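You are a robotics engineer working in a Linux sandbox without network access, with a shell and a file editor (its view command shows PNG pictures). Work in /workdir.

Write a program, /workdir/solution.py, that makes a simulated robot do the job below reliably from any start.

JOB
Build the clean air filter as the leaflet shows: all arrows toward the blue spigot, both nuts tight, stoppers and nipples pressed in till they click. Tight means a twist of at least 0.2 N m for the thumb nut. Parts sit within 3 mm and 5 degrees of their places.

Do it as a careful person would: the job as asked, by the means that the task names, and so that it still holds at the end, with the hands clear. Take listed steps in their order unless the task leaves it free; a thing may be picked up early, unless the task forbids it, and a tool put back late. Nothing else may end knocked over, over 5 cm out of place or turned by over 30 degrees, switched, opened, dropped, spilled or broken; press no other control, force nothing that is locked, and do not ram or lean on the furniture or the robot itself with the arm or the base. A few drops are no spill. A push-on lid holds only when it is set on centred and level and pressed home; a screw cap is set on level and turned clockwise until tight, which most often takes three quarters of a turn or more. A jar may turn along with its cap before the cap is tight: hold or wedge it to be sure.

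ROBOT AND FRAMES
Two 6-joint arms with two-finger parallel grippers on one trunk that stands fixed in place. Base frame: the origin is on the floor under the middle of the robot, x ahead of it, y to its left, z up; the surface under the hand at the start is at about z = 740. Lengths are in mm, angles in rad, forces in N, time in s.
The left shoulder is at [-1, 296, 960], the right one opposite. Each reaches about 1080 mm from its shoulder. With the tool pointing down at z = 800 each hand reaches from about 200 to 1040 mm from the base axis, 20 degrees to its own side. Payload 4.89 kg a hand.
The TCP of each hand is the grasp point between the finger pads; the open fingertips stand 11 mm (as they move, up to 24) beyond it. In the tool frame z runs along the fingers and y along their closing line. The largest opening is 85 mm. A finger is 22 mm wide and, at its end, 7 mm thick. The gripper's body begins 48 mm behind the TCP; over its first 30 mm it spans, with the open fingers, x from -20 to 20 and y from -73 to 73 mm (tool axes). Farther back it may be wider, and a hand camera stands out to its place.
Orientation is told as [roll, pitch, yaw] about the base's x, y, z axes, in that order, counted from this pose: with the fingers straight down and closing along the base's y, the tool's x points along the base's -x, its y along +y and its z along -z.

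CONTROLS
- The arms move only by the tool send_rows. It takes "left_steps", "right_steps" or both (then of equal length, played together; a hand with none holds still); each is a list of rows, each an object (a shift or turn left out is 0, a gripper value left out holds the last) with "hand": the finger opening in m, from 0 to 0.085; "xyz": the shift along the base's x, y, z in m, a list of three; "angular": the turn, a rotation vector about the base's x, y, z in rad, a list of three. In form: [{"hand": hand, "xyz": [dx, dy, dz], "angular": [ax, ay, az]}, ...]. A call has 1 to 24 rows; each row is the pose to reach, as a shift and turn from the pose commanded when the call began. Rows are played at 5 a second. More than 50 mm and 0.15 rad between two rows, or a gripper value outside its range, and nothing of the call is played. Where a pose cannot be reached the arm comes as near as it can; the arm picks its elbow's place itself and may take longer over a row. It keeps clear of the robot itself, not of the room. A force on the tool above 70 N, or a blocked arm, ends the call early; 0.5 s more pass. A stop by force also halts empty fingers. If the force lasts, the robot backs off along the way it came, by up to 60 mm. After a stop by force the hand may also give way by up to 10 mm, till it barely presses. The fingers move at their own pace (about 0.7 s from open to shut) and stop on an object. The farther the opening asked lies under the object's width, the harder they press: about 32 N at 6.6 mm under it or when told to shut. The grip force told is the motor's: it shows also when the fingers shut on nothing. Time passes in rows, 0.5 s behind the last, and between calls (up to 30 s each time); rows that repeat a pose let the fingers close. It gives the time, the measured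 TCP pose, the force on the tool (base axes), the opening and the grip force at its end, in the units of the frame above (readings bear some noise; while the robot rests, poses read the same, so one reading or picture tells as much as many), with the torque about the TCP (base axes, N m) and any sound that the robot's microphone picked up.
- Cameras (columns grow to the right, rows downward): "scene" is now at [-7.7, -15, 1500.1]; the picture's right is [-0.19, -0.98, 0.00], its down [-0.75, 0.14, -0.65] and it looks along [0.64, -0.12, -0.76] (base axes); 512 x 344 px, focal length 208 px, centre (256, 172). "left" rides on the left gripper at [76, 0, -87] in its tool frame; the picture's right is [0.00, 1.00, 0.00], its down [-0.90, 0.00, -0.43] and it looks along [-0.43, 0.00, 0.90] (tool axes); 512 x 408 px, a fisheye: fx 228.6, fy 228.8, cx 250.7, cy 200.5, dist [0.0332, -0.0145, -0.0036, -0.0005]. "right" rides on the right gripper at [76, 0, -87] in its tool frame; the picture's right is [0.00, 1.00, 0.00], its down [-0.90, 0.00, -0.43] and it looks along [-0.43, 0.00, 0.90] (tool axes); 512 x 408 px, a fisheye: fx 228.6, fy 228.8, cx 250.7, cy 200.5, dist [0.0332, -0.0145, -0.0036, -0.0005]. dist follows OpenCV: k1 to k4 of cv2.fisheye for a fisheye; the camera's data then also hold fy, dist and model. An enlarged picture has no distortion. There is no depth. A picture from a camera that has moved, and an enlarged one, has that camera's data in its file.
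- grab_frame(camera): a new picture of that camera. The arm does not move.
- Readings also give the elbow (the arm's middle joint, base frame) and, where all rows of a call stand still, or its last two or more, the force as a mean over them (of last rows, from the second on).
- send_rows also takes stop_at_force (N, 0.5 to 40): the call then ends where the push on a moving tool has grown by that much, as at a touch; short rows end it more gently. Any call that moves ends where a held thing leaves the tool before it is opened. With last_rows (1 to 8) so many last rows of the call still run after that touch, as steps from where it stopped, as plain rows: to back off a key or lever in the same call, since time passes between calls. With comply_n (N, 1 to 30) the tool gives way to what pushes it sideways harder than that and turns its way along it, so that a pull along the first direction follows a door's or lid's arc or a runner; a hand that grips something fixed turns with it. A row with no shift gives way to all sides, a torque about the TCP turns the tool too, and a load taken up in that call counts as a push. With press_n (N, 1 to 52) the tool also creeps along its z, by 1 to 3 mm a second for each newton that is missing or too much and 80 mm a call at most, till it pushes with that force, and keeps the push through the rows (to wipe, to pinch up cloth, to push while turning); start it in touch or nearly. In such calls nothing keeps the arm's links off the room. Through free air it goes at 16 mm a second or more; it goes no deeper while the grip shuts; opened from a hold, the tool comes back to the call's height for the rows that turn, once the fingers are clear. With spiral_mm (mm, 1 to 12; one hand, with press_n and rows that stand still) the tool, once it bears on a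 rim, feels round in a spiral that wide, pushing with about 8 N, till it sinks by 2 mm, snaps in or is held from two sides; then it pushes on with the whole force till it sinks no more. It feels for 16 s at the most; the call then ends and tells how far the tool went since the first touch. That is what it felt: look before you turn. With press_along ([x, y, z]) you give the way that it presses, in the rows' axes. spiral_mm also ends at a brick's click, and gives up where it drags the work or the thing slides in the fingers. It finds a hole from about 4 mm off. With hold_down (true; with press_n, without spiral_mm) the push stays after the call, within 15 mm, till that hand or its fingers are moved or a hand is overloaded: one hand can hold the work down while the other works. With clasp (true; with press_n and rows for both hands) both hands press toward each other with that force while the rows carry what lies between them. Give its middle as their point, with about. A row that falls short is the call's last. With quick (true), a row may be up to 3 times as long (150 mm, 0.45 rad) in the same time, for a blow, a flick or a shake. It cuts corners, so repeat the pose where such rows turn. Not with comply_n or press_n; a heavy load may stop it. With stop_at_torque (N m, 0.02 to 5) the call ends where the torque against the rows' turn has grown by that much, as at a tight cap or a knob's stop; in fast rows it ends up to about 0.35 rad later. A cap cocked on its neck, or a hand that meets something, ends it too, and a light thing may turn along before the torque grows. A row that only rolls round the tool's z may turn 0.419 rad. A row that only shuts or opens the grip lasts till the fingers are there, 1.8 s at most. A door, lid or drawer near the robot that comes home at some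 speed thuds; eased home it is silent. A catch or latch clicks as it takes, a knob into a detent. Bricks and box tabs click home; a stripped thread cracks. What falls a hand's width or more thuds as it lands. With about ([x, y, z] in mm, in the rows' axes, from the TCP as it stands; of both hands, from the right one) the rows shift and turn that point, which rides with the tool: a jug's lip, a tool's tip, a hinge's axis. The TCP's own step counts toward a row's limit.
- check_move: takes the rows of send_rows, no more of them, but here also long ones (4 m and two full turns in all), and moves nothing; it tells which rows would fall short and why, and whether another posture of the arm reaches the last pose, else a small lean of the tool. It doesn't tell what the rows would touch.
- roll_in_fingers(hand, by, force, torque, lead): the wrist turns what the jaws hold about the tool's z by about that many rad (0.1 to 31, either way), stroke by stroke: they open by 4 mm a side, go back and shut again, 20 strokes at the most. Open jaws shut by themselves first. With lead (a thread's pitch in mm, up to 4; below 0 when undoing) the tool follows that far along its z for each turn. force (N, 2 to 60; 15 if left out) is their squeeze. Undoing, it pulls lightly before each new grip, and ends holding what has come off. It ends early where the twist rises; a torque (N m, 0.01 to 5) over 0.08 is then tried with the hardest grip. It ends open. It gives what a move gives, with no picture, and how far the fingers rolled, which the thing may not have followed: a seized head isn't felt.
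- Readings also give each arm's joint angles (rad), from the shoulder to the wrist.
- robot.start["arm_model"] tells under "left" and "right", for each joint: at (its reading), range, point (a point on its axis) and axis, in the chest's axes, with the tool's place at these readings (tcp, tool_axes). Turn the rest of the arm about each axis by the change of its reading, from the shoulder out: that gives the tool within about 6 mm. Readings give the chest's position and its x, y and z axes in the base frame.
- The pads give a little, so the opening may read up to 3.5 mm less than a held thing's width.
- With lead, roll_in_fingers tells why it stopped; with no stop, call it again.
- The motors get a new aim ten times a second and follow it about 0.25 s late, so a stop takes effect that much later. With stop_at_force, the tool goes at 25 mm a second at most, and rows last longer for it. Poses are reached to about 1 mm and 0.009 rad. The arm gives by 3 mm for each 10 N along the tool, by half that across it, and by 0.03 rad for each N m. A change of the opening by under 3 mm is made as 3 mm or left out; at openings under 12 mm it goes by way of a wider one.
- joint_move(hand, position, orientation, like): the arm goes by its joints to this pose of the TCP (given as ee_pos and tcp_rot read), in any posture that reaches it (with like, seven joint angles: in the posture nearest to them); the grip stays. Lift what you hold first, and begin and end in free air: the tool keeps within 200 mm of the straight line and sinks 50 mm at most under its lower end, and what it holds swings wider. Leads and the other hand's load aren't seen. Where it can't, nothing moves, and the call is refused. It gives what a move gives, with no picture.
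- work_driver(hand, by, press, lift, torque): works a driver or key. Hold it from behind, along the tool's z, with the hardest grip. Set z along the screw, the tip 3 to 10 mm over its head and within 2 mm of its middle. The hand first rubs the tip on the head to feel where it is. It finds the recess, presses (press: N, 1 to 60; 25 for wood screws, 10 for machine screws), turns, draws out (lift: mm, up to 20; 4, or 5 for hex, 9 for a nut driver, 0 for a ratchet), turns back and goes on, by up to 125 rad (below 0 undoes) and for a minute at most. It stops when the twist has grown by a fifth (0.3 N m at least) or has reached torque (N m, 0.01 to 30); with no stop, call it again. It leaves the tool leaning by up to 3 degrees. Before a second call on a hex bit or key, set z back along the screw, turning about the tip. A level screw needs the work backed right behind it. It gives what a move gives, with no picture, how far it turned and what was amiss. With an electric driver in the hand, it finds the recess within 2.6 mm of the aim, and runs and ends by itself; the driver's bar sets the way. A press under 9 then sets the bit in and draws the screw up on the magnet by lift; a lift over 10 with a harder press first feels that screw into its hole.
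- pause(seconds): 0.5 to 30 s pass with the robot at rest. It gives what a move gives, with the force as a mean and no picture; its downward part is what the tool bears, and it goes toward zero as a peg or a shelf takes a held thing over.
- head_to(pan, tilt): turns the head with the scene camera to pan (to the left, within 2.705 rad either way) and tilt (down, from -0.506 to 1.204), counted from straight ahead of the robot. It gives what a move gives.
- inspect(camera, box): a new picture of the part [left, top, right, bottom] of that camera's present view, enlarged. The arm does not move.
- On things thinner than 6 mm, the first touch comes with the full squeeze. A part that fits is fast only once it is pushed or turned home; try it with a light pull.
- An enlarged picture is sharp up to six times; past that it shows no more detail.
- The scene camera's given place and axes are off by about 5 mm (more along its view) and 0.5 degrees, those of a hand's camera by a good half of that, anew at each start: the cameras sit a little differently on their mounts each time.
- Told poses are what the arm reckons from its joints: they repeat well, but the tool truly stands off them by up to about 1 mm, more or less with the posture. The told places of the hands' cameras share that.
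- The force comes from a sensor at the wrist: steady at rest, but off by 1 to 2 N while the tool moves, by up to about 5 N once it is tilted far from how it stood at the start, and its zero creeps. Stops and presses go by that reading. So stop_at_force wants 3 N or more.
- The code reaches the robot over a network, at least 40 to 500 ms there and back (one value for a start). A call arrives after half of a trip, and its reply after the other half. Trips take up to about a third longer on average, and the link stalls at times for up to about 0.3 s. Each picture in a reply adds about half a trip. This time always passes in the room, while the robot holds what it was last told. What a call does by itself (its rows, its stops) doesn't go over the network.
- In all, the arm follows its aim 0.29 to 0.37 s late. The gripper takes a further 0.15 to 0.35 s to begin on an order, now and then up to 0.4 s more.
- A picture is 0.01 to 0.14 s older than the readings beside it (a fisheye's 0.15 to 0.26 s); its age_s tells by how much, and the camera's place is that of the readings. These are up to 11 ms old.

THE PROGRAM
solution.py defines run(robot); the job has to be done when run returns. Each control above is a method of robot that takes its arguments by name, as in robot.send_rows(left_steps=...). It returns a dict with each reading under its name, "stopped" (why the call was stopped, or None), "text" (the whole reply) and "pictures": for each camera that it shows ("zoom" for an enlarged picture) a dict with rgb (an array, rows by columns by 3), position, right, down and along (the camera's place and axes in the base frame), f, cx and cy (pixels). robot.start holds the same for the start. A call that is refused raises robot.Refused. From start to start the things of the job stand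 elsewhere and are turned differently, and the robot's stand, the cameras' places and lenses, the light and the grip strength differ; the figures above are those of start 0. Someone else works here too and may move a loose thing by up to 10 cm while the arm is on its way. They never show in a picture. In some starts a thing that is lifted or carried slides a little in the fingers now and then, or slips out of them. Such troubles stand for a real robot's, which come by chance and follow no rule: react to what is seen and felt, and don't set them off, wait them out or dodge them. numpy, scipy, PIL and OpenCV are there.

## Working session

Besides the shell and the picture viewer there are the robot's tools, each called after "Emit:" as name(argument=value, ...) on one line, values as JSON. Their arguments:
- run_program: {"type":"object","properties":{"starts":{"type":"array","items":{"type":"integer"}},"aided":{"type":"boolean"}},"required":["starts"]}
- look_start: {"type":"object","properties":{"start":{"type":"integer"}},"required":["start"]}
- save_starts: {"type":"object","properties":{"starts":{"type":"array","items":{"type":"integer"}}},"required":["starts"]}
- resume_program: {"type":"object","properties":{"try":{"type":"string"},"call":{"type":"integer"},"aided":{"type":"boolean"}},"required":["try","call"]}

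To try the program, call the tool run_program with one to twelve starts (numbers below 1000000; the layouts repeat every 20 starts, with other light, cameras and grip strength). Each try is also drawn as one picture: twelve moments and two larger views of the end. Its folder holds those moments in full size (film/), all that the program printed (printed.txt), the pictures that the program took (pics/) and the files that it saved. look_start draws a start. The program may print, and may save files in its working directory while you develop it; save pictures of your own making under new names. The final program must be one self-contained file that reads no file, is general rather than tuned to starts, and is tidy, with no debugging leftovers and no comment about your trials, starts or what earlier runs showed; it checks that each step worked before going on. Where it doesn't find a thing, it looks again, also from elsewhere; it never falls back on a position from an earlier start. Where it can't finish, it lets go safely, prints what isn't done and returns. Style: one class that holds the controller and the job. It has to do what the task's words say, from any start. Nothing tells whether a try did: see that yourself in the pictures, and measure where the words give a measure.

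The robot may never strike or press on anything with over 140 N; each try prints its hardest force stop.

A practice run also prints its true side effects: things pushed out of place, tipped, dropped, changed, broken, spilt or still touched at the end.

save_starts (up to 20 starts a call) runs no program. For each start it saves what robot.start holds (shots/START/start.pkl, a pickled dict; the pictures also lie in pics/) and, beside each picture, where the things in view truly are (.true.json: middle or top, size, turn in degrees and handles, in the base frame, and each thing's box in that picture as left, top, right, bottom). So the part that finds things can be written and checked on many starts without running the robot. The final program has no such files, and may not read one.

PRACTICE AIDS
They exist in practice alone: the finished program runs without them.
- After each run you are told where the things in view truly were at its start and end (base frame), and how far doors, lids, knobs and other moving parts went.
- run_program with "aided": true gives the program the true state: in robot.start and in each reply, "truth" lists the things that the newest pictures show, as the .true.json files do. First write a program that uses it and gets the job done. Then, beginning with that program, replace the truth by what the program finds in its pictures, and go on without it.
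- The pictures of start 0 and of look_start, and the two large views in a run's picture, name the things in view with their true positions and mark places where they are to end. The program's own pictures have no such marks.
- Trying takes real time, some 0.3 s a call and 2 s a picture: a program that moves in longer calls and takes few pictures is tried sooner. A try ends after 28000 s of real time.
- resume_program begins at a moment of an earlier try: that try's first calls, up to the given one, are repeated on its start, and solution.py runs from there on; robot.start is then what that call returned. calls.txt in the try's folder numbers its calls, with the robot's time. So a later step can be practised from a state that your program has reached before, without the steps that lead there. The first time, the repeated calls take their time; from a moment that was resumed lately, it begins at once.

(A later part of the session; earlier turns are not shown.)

```bash
cd /workdir && cat src/10_geom.py src/20_models.py src/25_arm.py
```

```text
"""Builds the clean air filter: eight cartridges, the cover, two nuts, three stoppers and two nipples.

Parts are found by fitting their edges to the hand cameras' pictures. Every grasp and every move is
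first tried on a model of the arms and the room. Lengths are in mm; poses are 4 x 4 matrices.
"""
from contextlib import suppress
from functools import lru_cache
from itertools import product
from types import SimpleNamespace as Thing

import cv2
import numpy as np
from scipy import fft
from scipy.optimize import linear_sum_assignment
from scipy.spatial.transform import Rotation

X, Y, Z = np.eye(3)
TABLE_Z = 740.0
CRUISE_Z = 862.0
TOOL_DOWN = np.diag([-1.0, 1.0, -1.0, 1.0])


# ---------------------------------------------------------------- poses

def shift(x=0.0, y=0.0, z=0.0):
    pose = np.eye(4)
    pose[:3, 3] = x, y, z
    return pose


def twist(rotvec):
    pose = np.eye(4)
    pose[:3, :3] = cv2.Rodrigues(np.asarray(rotvec, float))[0]
    return pose


def turn(axis, degrees):
    return twist(axis * np.radians(degrees))


def swing(a, b):
    """The shortest turn, as a rotation vector, that takes the direction a to the direction b."""
    axis = np.cross(a, b)
    return unit(axis) * np.arctan2(np.linalg.norm(axis), a @ b)


def inv(pose):
    return np.linalg.inv(pose)


def apply(pose, points):
    return np.asarray(points, float) @ pose[:3, :3].T + pose[:3, 3]


def unit(v):
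    return v / np.maximum(np.linalg.norm(v, axis=-1, keepdims=True), 1e-9)


def rotvec_between(a, b):
    return Rotation.from_matrix(b[:3, :3] @ a[:3, :3].T).as_rotvec()


def degrees_between(a, b):
    return np.degrees(np.linalg.norm(rotvec_between(a, b)))


def distance(a, b):
    return np.linalg.norm(a[:3, 3] - b[:3, 3])


def nudged(pose, step, axes=np.eye(3)):
    """The pose shifted by step[:3] and turned about its origin by step[3:] degrees, along the given axes."""
    moved = pose.copy()
    moved[:3, :3] = cv2.Rodrigues(axes @ np.radians(step[3:]))[0] @ pose[:3, :3]
    moved[:3, 3] += axes @ step[:3]
    return moved


def swung(pose, a, b):
    """The pose turned about its origin, by the shortest turn from the direction a to the direction b."""
    return nudged(pose, np.r_[0, 0, 0, np.degrees(swing(a, b))])


# ---------------------------------------------------------------- boxes: (x0, x1, y0, y1, z0, z1) in a frame

def placed_boxes(pose, boxes):
    """A list of (inverse pose of the box's middle, half sizes)."""
    spans = np.reshape(boxes, (-1, 3, 2))
    back = inv(pose)
    return [(shift(*-span.mean(1)) @ back, np.abs(span[:, 1] - span[:, 0]) / 2) for span in spans]


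def swollen(boxes, margin):
    return [(back, half + margin) for back, half in boxes]


def box_distances(points, boxes):
    """The signed distance from each box (rows) to each point (columns)."""
    back, half = (np.array(column) for column in zip(*boxes))
    out = np.abs(points @ back[:, :3, :3].transpose(0, 2, 1) + back[:, None, :3, 3]) - half[:, None]
    return np.linalg.norm(np.maximum(out, 0), axis=-1) + np.minimum(out.max(-1), 0)


def hidden(points, eye, boxes):
    """Which points lie behind or inside one of the boxes, as seen from the eye."""
    covered = np.zeros(points.shape[:-1], bool)
    for back, half in boxes:
        start = apply(back, eye)
        ray = apply(back, points) - start + 1e-9
        a, b = (-half - start) / ray, (half - start) / ray
        near, far = np.minimum(a, b).max(-1), np.maximum(a, b).min(-1)
        covered |= (near < far) & (near < 1) & (far > 0)
    return covered


def box_points(box, step):
    """A grid of points on the surface of a box."""
    spans = np.reshape(box, (3, 2))
    lines = [np.linspace(a, b, int(np.ceil(abs(b - a) / step)) + 1) for a, b in spans]
    grid = np.array(list(product(*lines)))
    return grid[((grid == spans[:, 0]) | (grid == spans[:, 1])).any(1)]


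# ---------------------------------------------------------------- edge models: rows of (point, tangent)

def polyline(corners, z, step, closed=True):
    corners = np.array([(*c, z)[:3] for c in corners], float)
    rows = []
    for a, b in zip(corners, np.roll(corners, -1, 0) if closed else corners[1:]):
        n = max(1, round(np.linalg.norm(b - a) / step))
        rows += [[*(a + (b - a) * (i + 0.5) / n), *unit(b - a)] for i in range(n)]
    return np.array(rows)


def rectangle(half_x, half_y, z, step, x=0.0):
    return polyline([(x - half_x, -half_y), (x + half_x, -half_y), (x + half_x, half_y), (x - half_x, half_y)], z, step)


def circle(radius, z, step, x=0.0):
    a = np.linspace(0, 2 * np.pi, max(8, round(2 * np.pi * radius / step)), endpoint=False)
    return np.stack([x + radius * np.cos(a), radius * np.sin(a), 0 * a + z, -np.sin(a), np.cos(a), 0 * a], 1)


def cuboid_edges(half, eye, step):
    """The edges of a box about the origin that border a face turned toward the eye."""
    rows = []
    for axis, s, t in product(range(3), (-1, 1), (-1, 1)):
        i, j = (axis + 1) % 3, (axis + 2) % 3
        if s * eye[i] > half[i] or t * eye[j] > half[j]:
            ends = np.zeros((2, 3))
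            ends[:, axis], ends[:, i], ends[:, j] = (1 - half[axis], half[axis] - 1), s * half[i], t * half[j]
            rows.append(polyline(ends, 0, step, closed=False))
    return np.vstack(rows)


def lathe_edges(profile, eye, faces=()):
    """The outline of a solid of revolution about z, and what shows of the circles on its faces.

    The profile and the faces list (z, radius); the profile from the bottom up.
    """
    zs, rs = np.array(profile, float).T
    rows = [circle(r, z, 1.0) for z, r in profile]
    for (z0, r0), (z1, r1), side in ((a, b, s) for a, b in zip(profile, profile[1:]) for s in (-1, 1)):
        reach = np.hypot(*eye[:2])
        if z1 - z0 > 2 and reach > 2 * r0:
            a = np.arctan2(eye[1], eye[0]) + side * np.arccos(r0 / reach)
            ends = [(r * np.cos(a), r * np.sin(a), z) for z, r in ((z0, r0), (z1, r1))]
            rows.append(polyline(ends, 0, 0.5, closed=False))
    rim_count = sum(map(len, rows))
    rows = np.vstack(rows + [circle(r, z, 0.7) for z, r in faces])
    sight = unit(eye - rows[:, :3])[:, None]

    def pierced(depths, swell):
        probe = rows[:, None, :3] + sight * depths[:, None]
        return (np.hypot(probe[..., 0], probe[..., 1]) < np.interp(probe[..., 2], zs, rs, -9, -9) + swell).any(1)

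    ahead, behind = pierced(np.arange(0.7, 40, 0.7), -0.1), pierced(-np.arange(2.0, 40, 0.7), -0.9)
    behind[rim_count:] = False
    return rows[~ahead & ~behind]


SLOTS = [-133.0 + 38 * k for k in range(8)]
STUDS = (-177.0, 177.0)
STOPPER_HOLES = (-114.0, -76.0, 114.0)
NIPPLE_HOLES = {"red": 38.0, "blue": 76.0}
CARTRIDGE_HALF = np.array([8.0, 27.5, 30.0])
ARROW = [(-6.7, -17.8), (0, -17.8), (0, -23.6), (6.7, -15.2), (0, -6.8), (0, -12.6), (-6.7, -12.6)]
COVER_ARROW = [(-57.6, -2.7), (-43.8, -2.7), (-43.8, -8.7), (-29.5, 0), (-43.8, 8.7), (-43.8, 2.7), (-57.6, 2.7)]
STEM = [(-7.6, 2.8), (-6.3, 3.85), (-0.01, 3.85), (0, 7.85)]
STOPPER = STEM + [(12.8, 7.85), (13.8, 6.85)]
NIPPLE = STOPPER + [(13.81, 4), (19, 2.8), (19.01, 4), (24, 2.8), (24.01, 4), (29.2, 2.8)]
NUT = [(0, 8.1), (4.99, 8.1), (5, 12.45), (5.8, 13.2), (14.3, 13.2), (15, 12.6)]


def cartridge_edges(eye):
    body = cuboid_edges(CARTRIDGE_HALF, eye, 2.0)
    return np.vstack([body, polyline(ARROW, 30, 0.7)]) if eye[2] > 30 else body


def nut_edges(eye):
    return lathe_edges(NUT, eye, [(15, 4.27)] if eye[2] > 7 else [(0, 4.15), (0, 8), (5, 12.45)])


def stopper_edges(eye):
    return lathe_edges(STOPPER[:-1], eye, STOPPER[-1:]) if unit(eye)[2] > 0.6 else lathe_edges(STOPPER, eye)


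def nipple_edges(eye):
    return lathe_edges(NIPPLE, eye, [(29.2, 1.75), NIPPLE[-1], STOPPER[-1]] if unit(eye)[2] > 0.6 else [])


def cover_edges(eye=None):
    rings = [(u, r) for u in STUDS for r in (5.7, 8.0)]
    rings += [(u, r) for u in (*STOPPER_HOLES, *NIPPLE_HOLES.values()) for r in (5.3, 7.5)]
    rings += [(u, 12.6) for u in NIPPLE_HOLES.values()]
    gasket = [rectangle(190.5, 33, -6.5, 4), rectangle(185.2, 28.5, -7.8, 4)]
    return np.vstack([*(circle(r, 0, 1.5, u) for u, r in rings), polyline(COVER_ARROW, 0, 1.5), *gasket])


def housing_edges(eye=None):
    rows = [rectangle(192, 34, 0, 3), rectangle(162, 28.7, 0, 3)]
    return np.vstack(rows + [polyline([(u, -30), (u, 30)], 0, 2, closed=False) for u in (-192, -162, 162, 192)])


def block_edges(eye=None):
    return np.vstack([rectangle(100, 20, 0, 4)] + [circle(5, 0, 3, u) for u in (-80, -40, 0, 40, 80)])


# Frames: z is up in the finished filter and x is along the arrow. The origin is the middle of a cartridge,
# the underside of a nut or of a plug's head, the middle of the top face of the housing, cover, block and
# table, and the middle of the leaflet's lower edge (x into its face, z up the sheet).
EDGES = {
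    "cartridge": cartridge_edges,
    "nut": nut_edges,
    "stopper": stopper_edges,
    "nipple": nipple_edges,
    "cover": cover_edges,
    "housing": housing_edges,
    "block": block_edges,
    "table": lambda eye: rectangle(350, 500, 0, 10),
    "leaflet": lambda eye: polyline([(0, 210, 0), (0, -210, 0), (0, -210, 297), (0, 210, 297)], 0, 5),
}
BOXES = {
    "cartridge": [(-8, 8, -27.5, 27.5, -30, 30)],
    "nut": [(-13, 13, -13, 13, 0, 15)],
    "stopper": [(-8, 8, -8, 8, 0, 14), (-4, 4, -4, 4, -8, 0)],
    "nipple": [(-8, 8, -8, 8, 0, 14), (-4, 4, -4, 4, -8, 29)],
    "cover": [(-192, 192, -34, 34, -8, 0), (-18, 18, -7, 7, 0, 22)],
    "housing": [(-192, 192, 24.5, 34, -68, 0), (-192, 192, -34, -24.5, -68, 0), (-192, 192, -45, 45, -68, -60),
                (-192, -162, -34, 34, -68, 0), (162, 192, -34, 34, -68, 0), (-181, -173, -4, 4, 0, 18),
                (173, 181, -4, 4, 0, 18), (-214, -192, -13, 13, -43, -17), (192, 214, -13, 13, -43, -17)],
    "block": [(-100, 100, -20, 20, -16, 0)],
    "leaflet": [(0, 150, -212, 212, -60, 300)],
    "table": [(-350, 350, -500, 500, -200, -2),  # its top, the walls to the right and behind, the cabinet
              (-2000, 900, -900, -510, -740, 1500), (355, 900, -900, 1500, -740, 1500), (-310, 400, 510, 1500, -740, 165)],
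}


def boxes_of(things):
    return [box for thing in things for box in placed_boxes(thing.pose, BOXES[thing.kind])]


LARGE = ("housing", "cover", "block", "leaflet")
# How far above its seat a part is let go or begins to be turned, and how much higher it first meets the filter.
STANDOFF = {"cartridge": 0, "cover": 0, "nut": 7.3, "stopper": 3, "nipple": 3}
ENTRY = {"cartridge": 60, "cover": 17, "nut": 2, "stopper": 5, "nipple": 5}
PLUGS = ("stopper", "nipple")
PROFILES = {"nut": NUT, "stopper": STOPPER, "nipple": NIPPLE}
MIDDLES = {"cartridge": (0, 0, 0), "cover": (0, 0, 0), "nut": (0, 0, 10), "stopper": (0, 0, 7), "nipple": (0, 0, 7)}
OVERTURNED = {"nut": shift(z=15) @ turn(X, 180), "stopper": shift(z=14) @ turn(X, 180), "nipple": shift(z=14) @ turn(X, 180)}
# How a part usually rests on the table, the rests by way of which it is turned over, and those upside down.
LYING = shift(z=8) @ turn(Y, 90)
RESTS = {"cartridge": shift(z=30), "nut": shift(), "stopper": LYING, "nipple": LYING}
HALFWAY_RESTS = {"cartridge": [shift(z=27.5) @ turn(X, 90), shift(z=27.5) @ turn(X, -90), LYING, LYING @ turn(Z, 180)],
                 "nut": [shift(z=13) @ turn(Y, 90)], "stopper": [], "nipple": []}
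HEADSTANDS = {"cartridge": [shift(z=30) @ turn(X, 180)], "nut": [OVERTURNED["nut"]], "stopper": [OVERTURNED["stopper"]], "nipple": []}
RED_AND_BLUE = {"housing": [(-206, 0, -20), (206, 0, -20)], "cover": [(38, 10, 0), (76, 10, 0)]}
LETTER_HEIGHTS = {"MESH": 6.5, "CARBON": 4.5}

# The leaflet's steps: name, kind, seat in the housing's frame, and how the part looks. A look is the log of red
# and of blue over green, relative to the table's; how much lighter a cartridge's arrow is than its frame, or a
# small part than what is around it; and, for the two dark grey cartridges, how much the label reads as CARBON.
STEPS = [
    ("mesh guard", "cartridge", (SLOTS[0], 0, -30), (0.1, -0.08, 0.25, -0.3)),
    ("coarse cartridge", "cartridge", (SLOTS[1], 0, -30), (-0.3, 0.4, 0.25)),
    ("medium cartridge", "cartridge", (SLOTS[2], 0, -30), (-0.55, -0.6, 0.25)),
    ("fine cartridge", "cartridge", (SLOTS[3], 0, -30), (0.52, 0.0, -0.25)),
    ("carbon cartridge", "cartridge", (SLOTS[4], 0, -30), (0.1, -0.08, 0.25, 0.3)),
    ("absolute cartridge", "cartridge", (SLOTS[5], 0, -30), (0.12, -0.12, -0.25)),
    ("safety cartridge", "cartridge", (SLOTS[6], 0, -30), (0.45, 0.47, 0.25)),
    ("flow straightener", "cartridge", (SLOTS[7], 0, -30), (0.26, -1.05, -0.25)),
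    ("cover", "cover", (0, 0, 9), ()),
    *(("thumb nut", "nut", (u, 0, 9), (0.32, -0.84, 0.06)) for u in STUDS),
    *(("stopper", "stopper", (u, 0, 9), (0.1, -0.07, -0.25)) for u in STOPPER_HOLES),
    ("red nipple", "nipple", (NIPPLE_HOLES["red"], 0, 9), (1.15, -0.15, -0.2)),
    ("blue nipple", "nipple", (NIPPLE_HOLES["blue"], 0, 9), (-0.43, 0.47, -0.1)),
]
STEPS = [Thing(name=name, kind=kind, seat=shift(*seat), look=np.append(look, [np.nan] * (4 - len(look))))
         for name, kind, seat, look in STEPS]
# ---------------------------------------------------------------- the arms and the hands

SIDE = {"left": 1, "right": -1}
OTHER = {"left": "right", "right": "left"}
SHOULDER = np.array([60.0, 420.0, 960.0])
UPPER_ARM, FOREARM, WRIST_LINK, WRIST_TO_TCP = 425.0, 392.0, 100.0, 242.1
CAMERA = shift(76, 0, -87) @ turn(Y, -25.5) @ turn(Z, 90)
CAMERA_BOX = (60, 97, -14, 14, -114, -82)
HUB = {"left": np.array([500, 140, 1050]), "right": np.array([500, -240, 1050])}
PARK = {"left": shift(330, 400, 1250) @ TOOL_DOWN, "right": shift(300, -285, 1300) @ TOOL_DOWN}


def posture(hand, poses):
    """For a stack of tool poses: how far they are within the arm's limits, the wrist's roll, and balls around the arm."""
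    mirror = np.array([1, SIDE[hand], 1])
    x, z = poses[:, :3, 0] * mirror, poses[:, :3, 2] * mirror
    wrist = poses[:, :3, 3] * mirror - SHOULDER - WRIST_TO_TCP * z
    radius = np.maximum(np.hypot(wrist[:, 0], wrist[:, 1]), 135)
    pan = np.arctan2(wrist[:, 1], wrist[:, 0]) + np.arcsin(134 / radius)
    ahead = np.stack([np.cos(pan), np.sin(pan), 0 * pan], 1)
    outward = np.cross(Z, ahead)
    link = unit(np.cross(z, outward))
    fore_end = wrist - WRIST_LINK * link + 127 * outward
    far, high = (fore_end * ahead).sum(1), fore_end[:, 2]
    bend = np.arccos(np.clip((far ** 2 + high ** 2 - UPPER_ARM ** 2 - FOREARM ** 2) / (2 * UPPER_ARM * FOREARM), -1, 1))
    lift = np.arctan2(far, high) - np.arctan2(FOREARM * np.sin(bend), UPPER_ARM + FOREARM * np.cos(bend))
    pitch = lift + bend - np.arctan2(-link[:, 2], (link * ahead).sum(1))
    roll = np.arctan2(-(x * np.cross(link, z)).sum(1), -(x * link).sum(1)) * SIDE[hand]
    elbow = UPPER_ARM * (np.sin(lift)[:, None] * ahead + np.cos(lift)[:, None] * Z) - 7 * outward
    balls = [elbow + (fore_end - elbow) * f for f in (0.3, 0.6, 0.8)] + [fore_end + 20 * outward]
    balls += [elbow + 20 * outward, wrist - WRIST_LINK * link - 15 * link, wrist - 15 * z, wrist + 55 * z]
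    balls = (np.stack(balls, 1) + SHOULDER) * mirror
    parked = apply(PARK[OTHER[hand]], [(0, 0, -40), (0, 0, -200)])
    apart = np.linalg.norm(balls[:, :, None] - parked, axis=-1).min((1, 2))
    leeway = [bend - 0.22, 2.75 - bend, pitch + 1, 2.97 - np.abs(roll), 0.9 - np.abs((z * outward).sum(1)),
              radius / 220 - 1, apart / 185 - 1]
    return np.min(leeway, 0), roll, balls


def fingertip(opening):
    """How far the fingertips stand beyond the TCP."""
    return np.interp(opening, [27, 55, 85], [24, 20, 11])


def finger_boxes(opening):
    h, tip = opening / 2, fingertip(opening)
    one = [(-11, 11, h, h + 7, tip - 38, tip), (-7.5, 7.5, h + 5, h + 13, tip - 46, tip - 7),
           (-13.5, 13.5, h + 5, h + 30, tip - 58, tip - 42), (-19.5, 19.5, 8, 48 + h / 2, -58, tip - 60),
           (-19.5, 19.5, 8, 68, -90, -58)]
    return one + [(x0, x1, -y1, -y0, z0, z1) for x0, x1, y0, y1, z0, z1 in one]


PALM_BOXES = [(-30, 30, -42, 42, -105, -50), (-38, 38, -38, 38, -160, -90), (-53, -30, -20, 20, -120, -83)]


@lru_cache(None)
def hand_points(opening):
    """Points on the hand, and the room that each of them needs."""
    boxes = finger_boxes(opening)
    fine = np.vstack([box_points(box, 6.5) for box in boxes[:2] + boxes[5:7]])
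    coarse = np.vstack([box_points(box, 22) for box in [*boxes[2:5], *boxes[7:], *PALM_BOXES, CAMERA_BOX]])
    return np.vstack([fine, coarse]), np.repeat([0.0, 3.0], [len(fine), len(coarse)])


def clearances(hand, poses, opening, boxes, load=None):
    """For a stack of tool poses, the gap from the arm, the hand and its load to the boxes; -99 if out of reach."""
    leeway, _, balls = posture(hand, poses)
    points, room = hand_points(round(opening))
    if load is not None:
        points, room = np.vstack([points, load]), np.append(room, np.zeros(len(load)))
    gaps = np.full(len(poses), -99.0)
    for i in np.flatnonzero(leeway > 0):
        camera = apply(poses[i], [(90, 0, -100)])
        if np.linalg.norm(balls[i, :4] - camera, axis=1).min() > 85:
            near = [box for box, gap in zip(boxes, box_distances(poses[i, None, :3, 3], boxes)[:, 0]) if gap < 230]
            gaps[i] = (box_distances(balls[i], boxes) - 50).min()
            if near:
                gaps[i] = min(gaps[i], (box_distances(apply(poses[i], points), near) - room).min())
    return gaps


def sweep(hand, start, goal, step=45.0):
    """Poses on a straight line, close enough to be rows; the wrist rolls evenly, within its range."""
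    roll = posture(hand, np.array([start, goal]))[1]
    lean = swing(start[:3, 2], goal[:3, 2])
    count = int(distance(start, goal) / step) + 1
    while True:
        shares = np.arange(1, count + 1) / count
        poses = np.array([twist(f * lean) @ start for f in shares])
        poses[:, :3, 3] = start[:3, 3] + shares[:, None] * (goal[:3, 3] - start[:3, 3])
        lag = posture(hand, poses)[1] - roll[0] - shares * (roll[1] - roll[0])
        poses = poses @ np.array([twist(Z * a) for a in lag])
        widest = max(degrees_between(a, b) for a, b in zip([start, *poses], poses))
        if widest < 8 or count > 90:
            return poses
        count = max(count + 1, min(int(count * widest / 7.8), 91))


@lru_cache(None)
def part_points(kind):
    return np.vstack([box_points(box, 30 if kind == "cover" else 14) for box in BOXES[kind]])


def raised(pose, level, opening, load=None):
    """The tool pose, lifted if need be so that no point of the hand or its load is below the level."""
    points = hand_points(round(opening))[0]
    lowest = apply(pose, points if load is None else np.vstack([points, load]))[:, 2].min()
    return shift(z=max(0.0, level - lowest)) @ pose


def upright(pose):
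    """The tool pose, swung about the TCP so that the fingers point straight down."""
    return swung(pose, pose[:3, 2], -Z)


def moved_to(pose, point):
    return shift(*(point - pose[:3, 3])) @ pose


def crossing(hand, start, goal, opening, room, load=None):
    """Poses that lead above everything on the table, from over the start to over the goal; None if there are none."""
    for level in (CRUISE_Z, CRUISE_Z + 70, CRUISE_Z + 160):
        first, last = (raised(pose, level, opening, load) for pose in (start, goal))
        needed = min(8.0, clearances(hand, np.array([first, last]), opening, room, load).min() - 2)
        straight = [raised(upright(pose), level, opening, load) for pose in (first, last)]
        drawn_in = [moved_to(pose, HUB[hand]) for pose in (first, *straight, last)]
        for detour in ([], straight, drawn_in[3:], drawn_in[:1], drawn_in) if needed > -6 else ():
            stops = [first, *detour, last]
            legs = [sweep(hand, a, b, 45 if load is None else 30) for a, b in zip(stops, stops[1:])]
            if all(clearances(hand, leg, opening, room, load).min() > needed for leg in legs):
                return np.vstack([first[None], *legs])
    return None


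def lowered(hand, poses, opening, boxes, load, ends):
    """A crossing that carries its load no higher than it must: some 35 mm above the boxes."""
    boxes, sink, free = swollen(boxes, 12), np.zeros(len(poses)), np.arange(len(poses))
    for depth in range(0, 130, 10):
        free = free[clearances(hand, shift(z=-depth - 15) @ poses[free], opening, boxes, load) > 5]
        sink[free] = depth
    sink[[0, -1]] = np.minimum(sink[[0, -1]], poses[[0, -1], 2, 3] - [end[2, 3] for end in ends])
    rows_apart = np.abs(np.subtract.outer(*[np.arange(len(poses))] * 2))
    sink = (sink + 25 * np.maximum(rows_apart - 1, 0)).min(1)
    return np.array([shift(z=-depth) @ pose for depth, pose in zip(sink, poses)])
```

```bash
cd /workdir && cat src/30_vision.py
```

```text
# ---------------------------------------------------------------- pictures

def project(pic, points):
    """The pixels at which points of the base frame show in a picture."""
    c = (points - pic.pose[:3, 3]) @ pic.pose[:3, :3]
    if pic.dist is None:
        scale = 1 / np.maximum(c[..., 2], 1.0)
    else:
        r = np.maximum(np.hypot(c[..., 0], c[..., 1]), 1e-9)
        theta = np.minimum(np.arctan2(r, c[..., 2]), 1.4)
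        scale = theta * np.polyval([*pic.dist[::-1], 1], theta ** 2) / r
    return c[..., :2] * scale[..., None] * pic.focal + pic.centre


def in_view(pic, points, boxes=()):
    """Which points fall inside the picture and are hidden neither by the hand nor by the boxes."""
    uv, eye = project(pic, points), pic.pose[:3, 3]
    inside = ((uv > 3) & (uv < np.array(pic.rgb.shape[1::-1]) - 4)).all(-1)
    inside &= unit(points - eye) @ pic.pose[:3, 2] > 0.48
    return inside & ~hidden(points, eye, [*pic.hand_boxes, *boxes])


def sample(image, uv):
    flat = uv.reshape(-1, 2).astype(np.float32)
    rows = np.resize(flat, (len(flat) // 1024 + 1, 1024, 2))
    values = cv2.remap(image, rows, None, cv2.INTER_LINEAR)
    return values.reshape(-1, *image.shape[2:])[:len(flat)].reshape(*uv.shape[:-1], *image.shape[2:])


def colours_at(pic, points):
    return sample(pic.rgb, project(pic, points))


def edge_field(rgb, blur):
    """For each pixel the strength (0 to 1) of a sharp edge, as a vector at twice the angle of its normal."""
    smooth = cv2.GaussianBlur(rgb, (0, 0), blur)
    gx, gy = cv2.Scharr(smooth, -1, 1, 0, scale=1 / 32), cv2.Scharr(smooth, -1, 0, 1, scale=1 / 32)
    doubled = np.stack([(gx * gx - gy * gy).sum(-1), 2 * (gx * gy).sum(-1)], -1)
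    power = np.linalg.norm(doubled, axis=-1) + 1e-6
    strength = np.sqrt(power)
    noise = 2.5 * np.median(strength[smooth.sum(-1) > 20]) + 0.2
    window = np.ones((2 * round(1.5 * blur) + 1,) * 2, np.uint8)
    wide = np.ones((2 * round(4 * blur) + 1,) * 2, np.uint8)
    ridge = strength - cv2.morphologyEx(strength, cv2.MORPH_OPEN, wide)
    peak = cv2.GaussianBlur(cv2.dilate(ridge, window), (0, 0), blur)
    return doubled * (ridge / (peak + noise) / power)[..., None]


def edge_response(pic, uv, normals, blur=1.0):
    if blur not in pic.fields:
        pic.fields[blur] = edge_field(pic.rgb, blur)
    field = sample(pic.fields[blur], uv)
    nx, ny = normals[..., 0], normals[..., 1]
    return field[..., 0] * (nx * nx - ny * ny) + field[..., 1] * 2 * nx * ny


def visible_edges(pic, edges, pose, boxes=()):
    rows = edges(apply(inv(pose), pic.pose[:3, 3]))
    return rows[in_view(pic, apply(pose, rows[:, :3]), boxes)]


def draw_edges(pic, rows, poses):
    """Pixels and normals of model edges, for one pose or a stack of poses."""
    turned = np.swapaxes(poses[..., :3, :3], -1, -2)
    points = rows[:, :3] @ turned + poses[..., None, :3, 3]
    uv = project(pic, points)
    along = unit(project(pic, points + 0.2 * rows[:, 3:] @ turned) - uv)
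    return uv, along[..., ::-1] * [1, -1]


def nearest_edges(pic, uv, normals, reach):
    """For each point, the offset along its normal to the most likely edge, and that edge's strength."""
    offsets = np.arange(-np.ceil(2 * reach) - 1, np.ceil(2 * reach) + 1.5)
    response = edge_response(pic, uv[:, None] + offsets[:, None] * normals[:, None], normals[:, None])
    left, mid, right = response[:, :-2], response[:, 1:-1], response[:, 2:]
    peaks = np.where((mid >= left) & (mid > right), np.maximum(mid, 0), 0)
    i, k = np.arange(len(uv)), (peaks * np.exp(-0.5 * (offsets[1:-1] / reach) ** 2)).argmax(1)
    bend = np.minimum(left[i, k] - 2 * mid[i, k] + right[i, k], -1e-6)
    return offsets[1:-1][k] + np.clip(0.5 * (left[i, k] - right[i, k]) / bend, -1, 1), peaks[i, k]


def adjust(pics, draw, spread, reach):
    """Finds the parameters that lay draw(parameters) on the pictures' edges; spread is their prior deviation.

    Returns them and the share of the drawn edges that the pictures confirm.
    """
    spread = np.asarray(spread, float)
    free, x = np.flatnonzero(spread), np.zeros(len(spread))
    for reach in np.geomspace(max(reach, 1.5), 1.5, 7):
        drawn = draw(x)
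        uv, normals = (np.vstack(column) for column in zip(*drawn))
        found = [nearest_edges(pic, *d, reach) for pic, d in zip(pics, drawn)]
        offset, strength = (np.concatenate(column) for column in zip(*found))
        moved = [np.vstack([d[0] for d in draw(x + 0.01 * np.eye(len(x))[i])]) for i in free]
        slope = np.stack([((m - uv) * normals).sum(1) / 0.01 for m in moved], 1)
        step, prior = np.zeros(len(free)), spread[free] ** -2.0
        for _ in range(6):
            weight = 0.3 * strength ** 2 / (1 + ((offset - slope @ step) / reach) ** 2) ** 2
            step = np.linalg.solve(slope.T * weight @ slope + np.diag(prior), slope.T @ (weight * offset) - prior * x[free])
        x[free] += step
    return x, float(np.mean(np.minimum(strength / 0.4, 1) * np.exp(-0.5 * ((offset - slope @ step) / 1.3) ** 2)))


FLAT = (10, 10, 0, 0, 0, 10)


def fit(pics, edges, pose, spread=FLAT, reach=2.0, axes=np.eye(3), boxes=()):
    """Refines a pose that is right to about reach mm. Returns it and its score from 0 to 1."""
    seen = [(pic, visible_edges(pic, edges, pose, boxes)) for pic in pics]
    seen = [(pic, rows) for pic, rows in seen if len(rows) > 15]
    if not seen:
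        return pose, 0.0
    pixels = max(reach * pic.focal[0] / distance(pic.pose, pose) for pic, _ in seen)
    step, score = adjust([pic for pic, _ in seen],
                         lambda x: [draw_edges(pic, rows, nudged(pose, x, axes)) for pic, rows in seen], spread, pixels)
    return nudged(pose, step, axes), score


def best_of(pics, edges, pose, steps, blur, axes=np.eye(3), boxes=()):
    """Of the poses that the steps lead to, the one whose edges the pictures show best, and how well."""
    poses = np.array([nudged(pose, np.array(step, float), axes) for step in steps])
    total, count = np.zeros(len(poses)), 50 * len(pics)
    for pic in pics:
        rows = visible_edges(pic, edges, pose, boxes)
        if len(rows):
            rows = rows[::len(rows) // 150 + 1]
            total, count = total + edge_response(pic, *draw_edges(pic, rows, poses), blur).sum(1), count + len(rows)
    return poses[total.argmax()], total.max() / count


def track(pics, edges, pose, limits, axes=np.eye(3), boxes=()):
    """Like fit, for a pose that may be off by up to the limits. Where these are wide, a grid is searched first."""
    lines = [np.linspace(-limit, limit, 2 * round(limit / step) + 1) if limit > 4 else [0]
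             for limit, step in zip(limits, (1.5, 1.5, 1.5, 4, 4, 4))]
    guess, _ = best_of(pics, edges, pose, list(product(*lines)), 2.0, axes, boxes)
    near, far = (fit(pics, edges, start, np.divide(limits, 3), 1.5, axes, boxes) for start in (pose, guess))
    return far if far[1] > near[1] + 0.05 else near


def plane_grid(middle, radius, z, res):
    steps = np.arange(-radius, radius, res)
    ys, xs = np.meshgrid(steps, steps, indexing="ij")
    return np.stack([middle[0] + xs, middle[1] + ys, 0 * xs + z], -1)


def plane_edges(pics, middle, radius, z, res, boxes=()):
    """The edges that the pictures show on the level plane at z, as complex numbers on a grid."""
    grid = plane_grid(middle, radius, z, res)
    field, views = np.zeros(grid.shape[:2], np.complex64), np.zeros(grid.shape[:2], np.float32)
    for pic in pics:
        coarse = in_view(pic, grid[2::4, 2::4], boxes).astype(np.uint8)
        seen = cv2.erode(cv2.resize(coarse, grid.shape[:2], interpolation=cv2.INTER_NEAREST), np.ones((3, 3)))
        if seen.sum() > 100:
            pixel = abs(pic.pose[2, 3] - z) / pic.focal[0]
            image = sample(cv2.GaussianBlur(pic.rgb, (0, 0), max(0.4 * res / pixel, 0.3)), project(pic, grid))
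            field += edge_field(image, 1.0) @ [1, 1j] * seen
            views += seen
    return Thing(grid=grid, res=res, field=field / np.maximum(views, 1))


def match(plane, rows, yaws, count):
    """Searches a plane for a flat edge pattern. Returns up to count poses with their scores, the best first."""
    side, res = len(plane.grid), plane.res
    size = fft.next_fast_len(side + int(np.abs(rows[:, :2]).max() * 1.2 / res))
    spectrum = fft.fft2(plane.field, (size, size))
    best, best_yaw = np.zeros((side, side), np.float32), np.zeros((side, side))
    for yaw in yaws:
        spin = np.exp(1j * np.radians(yaw))
        where, along = (rows[:, 0] + 1j * rows[:, 1]) * spin / res, (rows[:, 3] + 1j * rows[:, 4]) * spin
        pattern = np.zeros((size, size), np.complex64)
        np.add.at(pattern, (np.rint(where.imag).astype(int), np.rint(where.real).astype(int)), -along ** 2 / len(rows))
        score = fft.ifft2(spectrum * fft.fft2(pattern).conj()).real[:side, :side]
        best_yaw[score > best] = yaw
        best = np.maximum(best, score)
    peaks = np.argwhere((best == cv2.dilate(best, np.ones((2 * round(5 / res) + 1,) * 2))) & (best > 0.1))
    peaks = sorted(map(tuple, peaks), key=lambda peak: -best[peak])[:count]
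    return [(shift(*plane.grid[peak]) @ turn(Z, best_yaw[peak]), best[peak]) for peak in peaks]


def picture_of(shot, mount=np.eye(4), tool=None, opening=85):
    """A camera's picture, with the camera's pose corrected by the error of its mount."""
    pose = shift(*shot["position"])
    pose[:3, :3] = Rotation.from_matrix(np.stack([shot["right"], shot["down"], shot["along"]], 1)).as_matrix()
    hand = [] if tool is None else placed_boxes(tool, finger_boxes(opening) + PALM_BOXES)
    dist = shot.get("dist")
    return Thing(rgb=shot["rgb"].astype(np.float32), pose=pose @ mount, dist=dist, fields={},
                 focal=np.array([shot["f"], shot.get("fy", shot["f"])]),
                 centre=np.array([shot["cx"], shot["cy"]]) - (0.5 if dist is None else 0.7),
                 hand_boxes=swollen(hand, 0.8))


def locate(pics, edges, middle, radius, z, res, yaws):
    """The pose and the score of the best fit of a level, flat edge model anywhere around the middle."""
    rows = edges(500 * Z)
    guesses = match(plane_edges(pics, middle, radius, z, res), rows[rows[:, 2] == 0], yaws, 4)
    return max((fit(pics, edges, guess, reach=2.5 * res) for guess, _ in guesses), key=lambda f: f[1], default=(None, 0.0))
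```

```bash
cd /workdir && cat src/40_find.py
```

```text
# ---------------------------------------------------------------- finding things

def find_fixtures(pics):
    """The poses of the table, the leaflet, the housing and the block, or None if one of them is in doubt."""
    found = {"table": locate(pics, EDGES["table"], (700, -100), 850, TABLE_Z, 5.0, np.arange(-12, 12.5))}
    table = found["table"][0]
    if table is None:
        return None
    for kind, height in (("housing", 68), ("block", 16)):
        found[kind] = locate(pics, EDGES[kind], table[:2, 3] - (100, 0), 380, TABLE_Z + height, 2.5, np.arange(0, 180, 2))
    steps = [(x, y, 0, 0, 0, a) for x, y, a in product(range(-90, 91, 9), range(-135, 136, 9), range(-12, 13, 3))]
    leaflet, _ = best_of(pics[-2:], EDGES["leaflet"], table @ shift(130, 0, 4) @ turn(Y, 29), steps, 2.0)
    found["leaflet"] = fit(pics, EDGES["leaflet"], leaflet, reach=8)
    if min(score for _, score in found.values()) < 0.45:
        return None
    poses = {kind: pose for kind, (pose, _) in found.items()}
    return {**poses, "housing": red_to_blue(pics, "housing", poses["housing"])}


def red_to_blue(pics, kind, pose):
    """The pose of the housing or the cover, turned round if need be so that its red and blue marks fit."""
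    def agreement(guess):
        marks = apply(guess, RED_AND_BLUE[kind])
        return sum(colours_at(pic, marks) @ [1, 0, -1] @ ([1, -1] * in_view(pic, marks)) for pic in pics)

    return max((pose, pose @ turn(Z, 180)), key=agreement)


def fit_mount(pics, edges, poses):
    """Fits the error of a camera's mount together with the poses of the flat marks that its pictures show."""
    error, score = np.eye(4), 0.0
    for reach in (6.0, 2.0):
        boxes = [placed_boxes(poses[0], BOXES["housing"]) if i else [] for i in range(len(poses))]
        seen = [(pic, i, visible_edges(pic, edges[i], pose, boxes[i])) for pic in pics for i, pose in enumerate(poses)]
        seen = [view for view in seen if len(view[2]) > 15]
        if len(seen) < 4:
            return error, poses, 0.0

        def draw(x, seen=seen, error=error, poses=poses):
            mount = nudged(error, x[:6])
            return [draw_edges(Thing(**{**vars(pic), "pose": pic.pose @ mount}), rows, nudged(poses[i], x[6 + 6 * i:12 + 6 * i]))
                    for pic, i, rows in seen]

        x, score = adjust([view[0] for view in seen], draw, [3, 3, 4, 0.4, 0.4, 0.4] + [5, 5, 0.1, 0, 0, 2] * len(poses), reach)
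        error, poses = nudged(error, x[:6]), [nudged(pose, x[6 + 6 * i:12 + 6 * i]) for i, pose in enumerate(poses)]
    return error, poses, score


def table_colour(pic, table, boxes):
    """The log colour of the bare table in a picture."""
    ground = apply(table, [(x, y, 0) for x, y in product(range(-335, 340, 12), range(-485, 490, 12))])
    ground = ground[in_view(pic, ground, boxes)]
    return np.median(np.log(colours_at(pic, ground) + 2), 0) if len(ground) else np.full(3, np.nan)


def silhouette(pic, kind, pose):
    """The log colours of the pixels inside a turned part's outline, and of those just around it."""
    mask = np.zeros(pic.rgb.shape[:2], np.uint8)
    rings = [apply(pose, circle(r, z, 2)[:, :3]) for z, r in PROFILES[kind]]
    for pair in zip(rings, rings[1:]):
        cv2.fillConvexPoly(mask, cv2.convexHull(np.rint(project(pic, np.vstack(pair))).astype(np.int32)), 1)
    scale = pic.focal[0] / distance(pic.pose, pose)
    inside, outside = (cv2.distanceTransform(m, cv2.DIST_L2, 3) / scale for m in (mask, 1 - mask))
    return np.log(pic.rgb[inside > 1.2] + 2), np.log(pic.rgb[(outside > 1.2) & (outside < 4)] + 2)


def facing(pic, pose, points, normal):
    """How squarely the camera looks at points on a part's face: 1 from straight ahead, 0 from the side."""
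    return unit(apply(inv(pose), pic.pose[:3, 3]) - np.mean(points, 0)) @ normal


def reads_as(pic, pose, word):
    """How well the label on a cartridge's top matches a word, from -1 to 1."""
    ink = cv2.putText(np.zeros((60, 200), np.uint8), word, (5, 40), cv2.FONT_HERSHEY_DUPLEX, 1, 255, 4)
    left, top, width, height = cv2.boundingRect(ink)
    rows = round(4 * LETTER_HEIGHTS[word])
    ink = cv2.resize(ink[top:top + height, left:left + width], (100, rows), interpolation=cv2.INTER_AREA)
    ink = np.pad(ink, (((34 - rows) // 2,) * 2, (2, 2))).astype(np.float32)
    xs, ys = np.meshgrid(np.arange(-5, 5, 0.25), np.arange(-3.2, 24.8, 0.25), indexing="ij")
    label = np.log(colours_at(pic, apply(pose, np.stack([xs, ys, 0 * xs + 30], -1))).sum(-1) + 6)
    ink, label = (cv2.GaussianBlur(image, (0, 0), 1.5) - cv2.GaussianBlur(image, (0, 0), 10) for image in (ink, label))
    return cv2.matchTemplate(label, ink, cv2.TM_CCOEFF_NORMED).max()


def look_of(pic, kind, pose):
    """How a part looks, as in STEPS, and how well its colour fills its outline (0 to 1)."""
    if kind == "cartridge":
        face = np.array([(x, y, 30) for x in (-6.3, 6.3) for y in (-24, -21, -9, -5, 0, 5, 10, 15, 20, 25)])
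        arrow = [(x, -15.2, 30) for x in (-3, 0, 2)]
        on_top = facing(pic, pose, face, Z) > 0.3
        if not on_top:
            sides = [(apply(turn(X, a), face - (a != 180) * 2.5 * Z), apply(turn(X, a), Z)) for a in (90, 180, 270)]
            face = max(sides, key=lambda side: facing(pic, pose, *side))[0]
        colour, ink = (np.median(np.log(colours_at(pic, apply(pose, points)) + 2), 0) for points in (face, arrow))
        marks, fill = (np.nan, np.nan), 1.0
        if on_top:
            marks = np.clip(ink[1] - colour[1], -0.25, 0.25), 0.6 * (reads_as(pic, pose, "CARBON") - reads_as(pic, pose, "MESH"))
            fill = float(abs(marks[0]) > 0.2)
    else:
        inside, around = silhouette(pic, kind, pose)
        if min(len(inside), len(around)) < 10:
            return np.zeros(4), 0.0
        colour, other = np.median(inside, 0), np.median(around, 0)
        alike = [(np.abs(c - colour).sum(1) < np.abs(c - other).sum(1)).mean() for c in (inside, around)]
        marks, fill = (0.25 * (colour[1] - other[1]), np.nan), alike[0] - alike[1]
    return np.array([*tint_of(colour - pic.ground), *marks]), fill


def tint_of(colours):
    return colours[..., [0, 2]] - colours[..., [1]]


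def unlikeness(look, step):
    """How far a look is from a step's. Glare pales strong colours, so their strength counts less than their hue."""
    seen, meant = (np.r_[tint[:2] / np.hypot(1, np.linalg.norm(tint[:2]) / 1.2), tint[2:]] for tint in (look, step.look))
    return np.linalg.norm(np.nan_to_num(seen - meant))


def middle_of(part):
    return apply(part.pose, MIDDLES[part.kind])


def recognised(pic, kind, pose, score):
    """The part at the pose, or None if the picture shows no such colours there."""
    look, fill = look_of(pic, kind, pose)
    if fill > 0.55 and min(unlikeness(look, step) for step in STEPS if step.kind == kind) < 0.45:
        return Thing(kind=kind, pose=pose, look=look, score=score)
    return None


def turned_edges(edges, attitude, height):
    """The edges that a part in that attitude shows to a camera that high above it."""
    rows = edges(apply(inv(attitude), height * Z))
    return np.hstack([apply(attitude, rows[:, :3]), rows[:, 3:] @ attitude[:3, :3].T])


def find_parts(pic, middle, radius, boxes):
    """The small parts that rest on the table around the middle in their usual way."""
    parts = []
    for kind, height, yaw_step in (("cartridge", 60, 6), ("nut", 15, 360), ("stopper", 8, 10), ("nipple", 8, 8)):
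        rest = RESTS[kind]
        rows = turned_edges(EDGES[kind], rest, 2000)
        plane = plane_edges([pic], middle, radius, TABLE_Z + height, 1.0, boxes)
        for guess, _ in match(plane, rows[rows[:, 2] > height - 4], range(0, 360, yaw_step), 10):
            pose = shift(z=-height) @ guess @ rest
            for start in [pose, pose @ OVERTURNED[kind]] if kind in PROFILES else [pose]:
                pose, score = fit([pic], EDGES[kind], start, reach=1.5, boxes=boxes)
                if score > 0.54 and in_view(pic, apply(pose, part_points(kind)), boxes).mean() > 0.75:
                    parts.append(recognised(pic, kind, levelled(kind, pose), score))
    return distinct(filter(None, parts))


def has_gone(pic, part, boxes):
    """Whether a picture shows a part's place well, but not the part."""
    shown = in_view(pic, apply(part.pose, part_points(part.kind)), boxes).mean() > 0.9
    return shown and fit([pic], EDGES[part.kind], part.pose, boxes=boxes)[1] < 0.45


def distinct(parts):
    """Of parts that would overlap, only the one that was seen best."""
    kept = []
    for part in sorted(parts, key=lambda p: -p.score - (p.kind in ("cartridge", "cover"))):
        if not overlaps(part, kept):
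            kept.append(part)
    return kept


def overlaps(part, others):
    return any(box_distances(middle_of(part)[None], boxes_of([other])).min() < 4 for other in others)


def levelled(kind, pose):
    """The pose without the slight tilt of a measurement; a round part is also spun till its y axis is level."""
    centred = pose @ shift(*MIDDLES[kind])
    if kind in PROFILES:
        centred = centred @ twist(Z * np.arctan2(-pose[2, 1], -pose[2, 0]))
    steepest = centred[:3, np.abs(centred[2, :3]).argmax()]
    if abs(steepest[2]) > 0.9975:
        centred = swung(centred, steepest * np.sign(steepest[2]), Z)
    return centred @ inv(shift(*MIDDLES[kind]))


def right_way_round(pics, pose, boxes):
    """Of the four poses in which a cartridge fills the same space, the one that its arrow speaks for."""
    arrow = polyline(ARROW, 30, 0.7)

    def evidence(guess):
        views = [(pic, visible_edges(pic, lambda eye: arrow, guess, boxes), facing(pic, guess, arrow[:, :3], Z)) for pic in pics]
        return sum(square * (edge_response(pic, *draw_edges(pic, rows, guess), 2.0) - 0.25).sum()
                   for pic, rows, square in views if square > 0.2 and len(rows))

    return max((pose, *(pose @ turn(axis, 180) for axis in (X, Y, Z))), key=evidence)


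# ---------------------------------------------------------------- finding a part that has fallen

OUTLINES = {**EDGES, "cartridge": lambda eye: cuboid_edges(CARTRIDGE_HALF, eye, 2.5)}


def novelty(pic, grid, boxes, step):
    """Weights for the edges on a grid: low where known things show, unless the step's colour shows there."""
    eye = pic.pose[:3, 3]
    known = hidden(eye + (grid - eye) * (TABLE_Z + 1 - eye[2]) / (grid[..., 2:] - eye[2]), eye, swollen(boxes, 2.5))
    tint = tint_of(cv2.GaussianBlur(np.log(colours_at(pic, grid) + 8), (0, 0), 0.7) - pic.ground)
    own = np.linalg.norm(tint - step.look[:2], axis=-1) + 0.1 < np.linalg.norm(tint - (0.05, -0.05), axis=-1)
    return np.where(known & ~cv2.dilate(own.astype(np.uint8), np.ones((5, 5))).astype(bool), 0.4, 1.0)


def sightings(pic, step, middle, boxes):
    """Rough poses, in any attitude, in which the step's part would fit a picture from above; the best first."""
    if step.kind in PROFILES:
        sides, res, heights = [turn(X, a) for a in range(0, 181, 15)], 1.0, (12, 80)
    else:
        sides = [turn(X, a) @ turn(Z, b) for a in range(0, 91, 15) for b in np.arange(0, 180, 15 / np.sin(np.radians(a + 1)))]
        res, heights = 2.0, (12, 45, 85)
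    found, eye = [], pic.pose[:3, 3]
    for height in heights:
        plane = plane_edges([pic], middle, 180, TABLE_Z + height, res)
        plane.field *= novelty(pic, plane.grid, boxes, step)
        for side in sides:
            side = side @ inv(shift(*MIDDLES[step.kind]))
            rows = turned_edges(OUTLINES[step.kind], side, 330)
            rows[:, :2] *= 330 / (330 - rows[:, 2:3])
            weight = np.sum(rows[:, 3:5] ** 2) ** -0.7 * len(rows)
            found += [(score * weight, swung(guess, Z, eye - guess[:3, 3]) @ side)
                      for guess, score in match(plane, rows, range(0, 360, 12), 4)]
    return [pose for _, pose in sorted(found, key=lambda f: -f[0])[:400]]


def refit(pics, kind, pose, boxes, reach, spread=4.0):
    """Like fit, with all six freedoms; a part that is mostly hidden scores less."""
    pose, score = fit(pics, OUTLINES[kind], pose, np.repeat([spread, 1.5 * spread], 3), reach, boxes=boxes)
    seen = np.mean([in_view(pic, apply(pose, part_points(kind)), swollen(boxes, -3)).mean() for pic in pics])
    return pose, score * min(1.0, 0.55 + seen)


def polish(pics, kind, pose, boxes):
    """Refits a pose from starting points all around it, for as long as its score grows."""
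    hops = [shift(*size * axis) for size in (3.5, -3.5) for axis in (X, Y, Z)]
    hops += [turn(axis, size) for size in (10, -10) for axis in (X, Y, Z)[:2 if kind in PROFILES else 3]]
    best = refit(pics, kind, pose, boxes, 2.0)
    for _ in range(4):
        last, best = best, max(best, *(refit(pics, kind, best[0] @ hop, boxes, 2.0) for hop in hops), key=lambda f: f[1])
        if best[1] < last[1] + 0.02:
            break
    return best


def find_fallen(pics, step, middle, things):
    """Likely poses of the step's part, in any attitude and on anything. The first picture is from above."""
    kind, boxes = step.kind, boxes_of(things)
    opaque = boxes_of(thing for thing in things if thing.kind != "cover")
    rough = []
    for pose in sightings(pics[0], step, middle, boxes):
        ray = unit(pics[0].pose[:3, 3] - pose[:3, 3])
        span = 40 if kind in PROFILES else 24
        pose, support = best_of(pics, OUTLINES[kind], pose, [(*ray * d, 0, 0, 0) for d in range(-span, span + 1, 3)], 3.0, boxes=opaque)
        if -12 < box_distances(apply(pose, part_points(kind)), boxes).min() < 15:
            rough.append((pose, support))
    fits = [refit(pics, kind, pose, opaque, 4.0) for pose, _ in sorted(rough, key=lambda r: -r[1])[:50]]
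    if kind in PROFILES:
        fits = [(pose, score) for pose, score in fits if any(recognised(pic, kind, pose, score) for pic in pics[:2])]
    parts = distinct(Thing(kind=kind, pose=pose, score=score) for pose, score in fits if score > 0.35)
    return list(filter(None, (identify(pics, part, things) for part in parts[:4])))


def attitudes(kind, pose):
    """The pose, and others about the same middle that a part might be mistaken in."""
    if kind not in PROFILES:
        return [pose, pose @ turn(X, 90)]
    sides = [turn(Z, yaw) @ turn(Y, tilt) for tilt in (45, 90, 135) for yaw in range(0, 360, 36)] + [turn(Y, 0), turn(Y, 180)]
    middle = shift(*apply(pose, MIDDLES[kind]))
    return [pose, pose @ OVERTURNED[kind], *(middle @ side @ inv(shift(*MIDDLES[kind])) for side in sides)]


def rests_on(kind, pose, boxes):
    """Whether a part at the pose touches one of the boxes without sinking into any."""
    points = np.vstack([circle(r, z, 4)[:, :3] for z, r in PROFILES[kind]]) if kind in PROFILES else part_points(kind)
    return -4 < box_distances(apply(pose, points), boxes).min() < 6


def identify(pics, part, things):
    """The part near a rough pose, as several pictures show it; None if there is none that rests on something."""
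    kind, boxes, opaque = part.kind, boxes_of(things), boxes_of(thing for thing in things if thing.kind != "cover")

    def likeliest(fits, count):
        return [pose for pose, _ in sorted(fits, key=lambda f: -f[1]) if rests_on(kind, pose, boxes)][:count]

    steps = [(*step, 0, 0, 0) for step in product(np.arange(-7.5, 8, 2.5), repeat=3)]
    starts = [best_of(pics, OUTLINES[kind], start, steps, 3.0, boxes=opaque)[0] for start in attitudes(kind, part.pose)]
    fits = [refit(pics, kind, start, opaque, 3.0) for start in (part.pose, *starts)]
    for pose in likeliest([polish(pics, kind, pose, opaque) for pose in likeliest(fits, 3)], 1):
        score = np.mean(sorted(refit([pic], kind, pose, opaque, 1.0, 0.7)[1] for pic in pics)[-3:])
        pose = levelled(kind, right_way_round(pics, pose, opaque) if kind == "cartridge" else pose)
        points = apply(pose, part_points(kind))
        views = sorted(pics, key=lambda pic: -in_view(pic, points, swollen(opaque, -3)).mean() - 0.3 * facing(pic, pose, [Z], Z))
        if score > 0.6:
            return next(filter(None, (recognised(pic, kind, pose, score) for pic in views[:2])), None)
    return None
```

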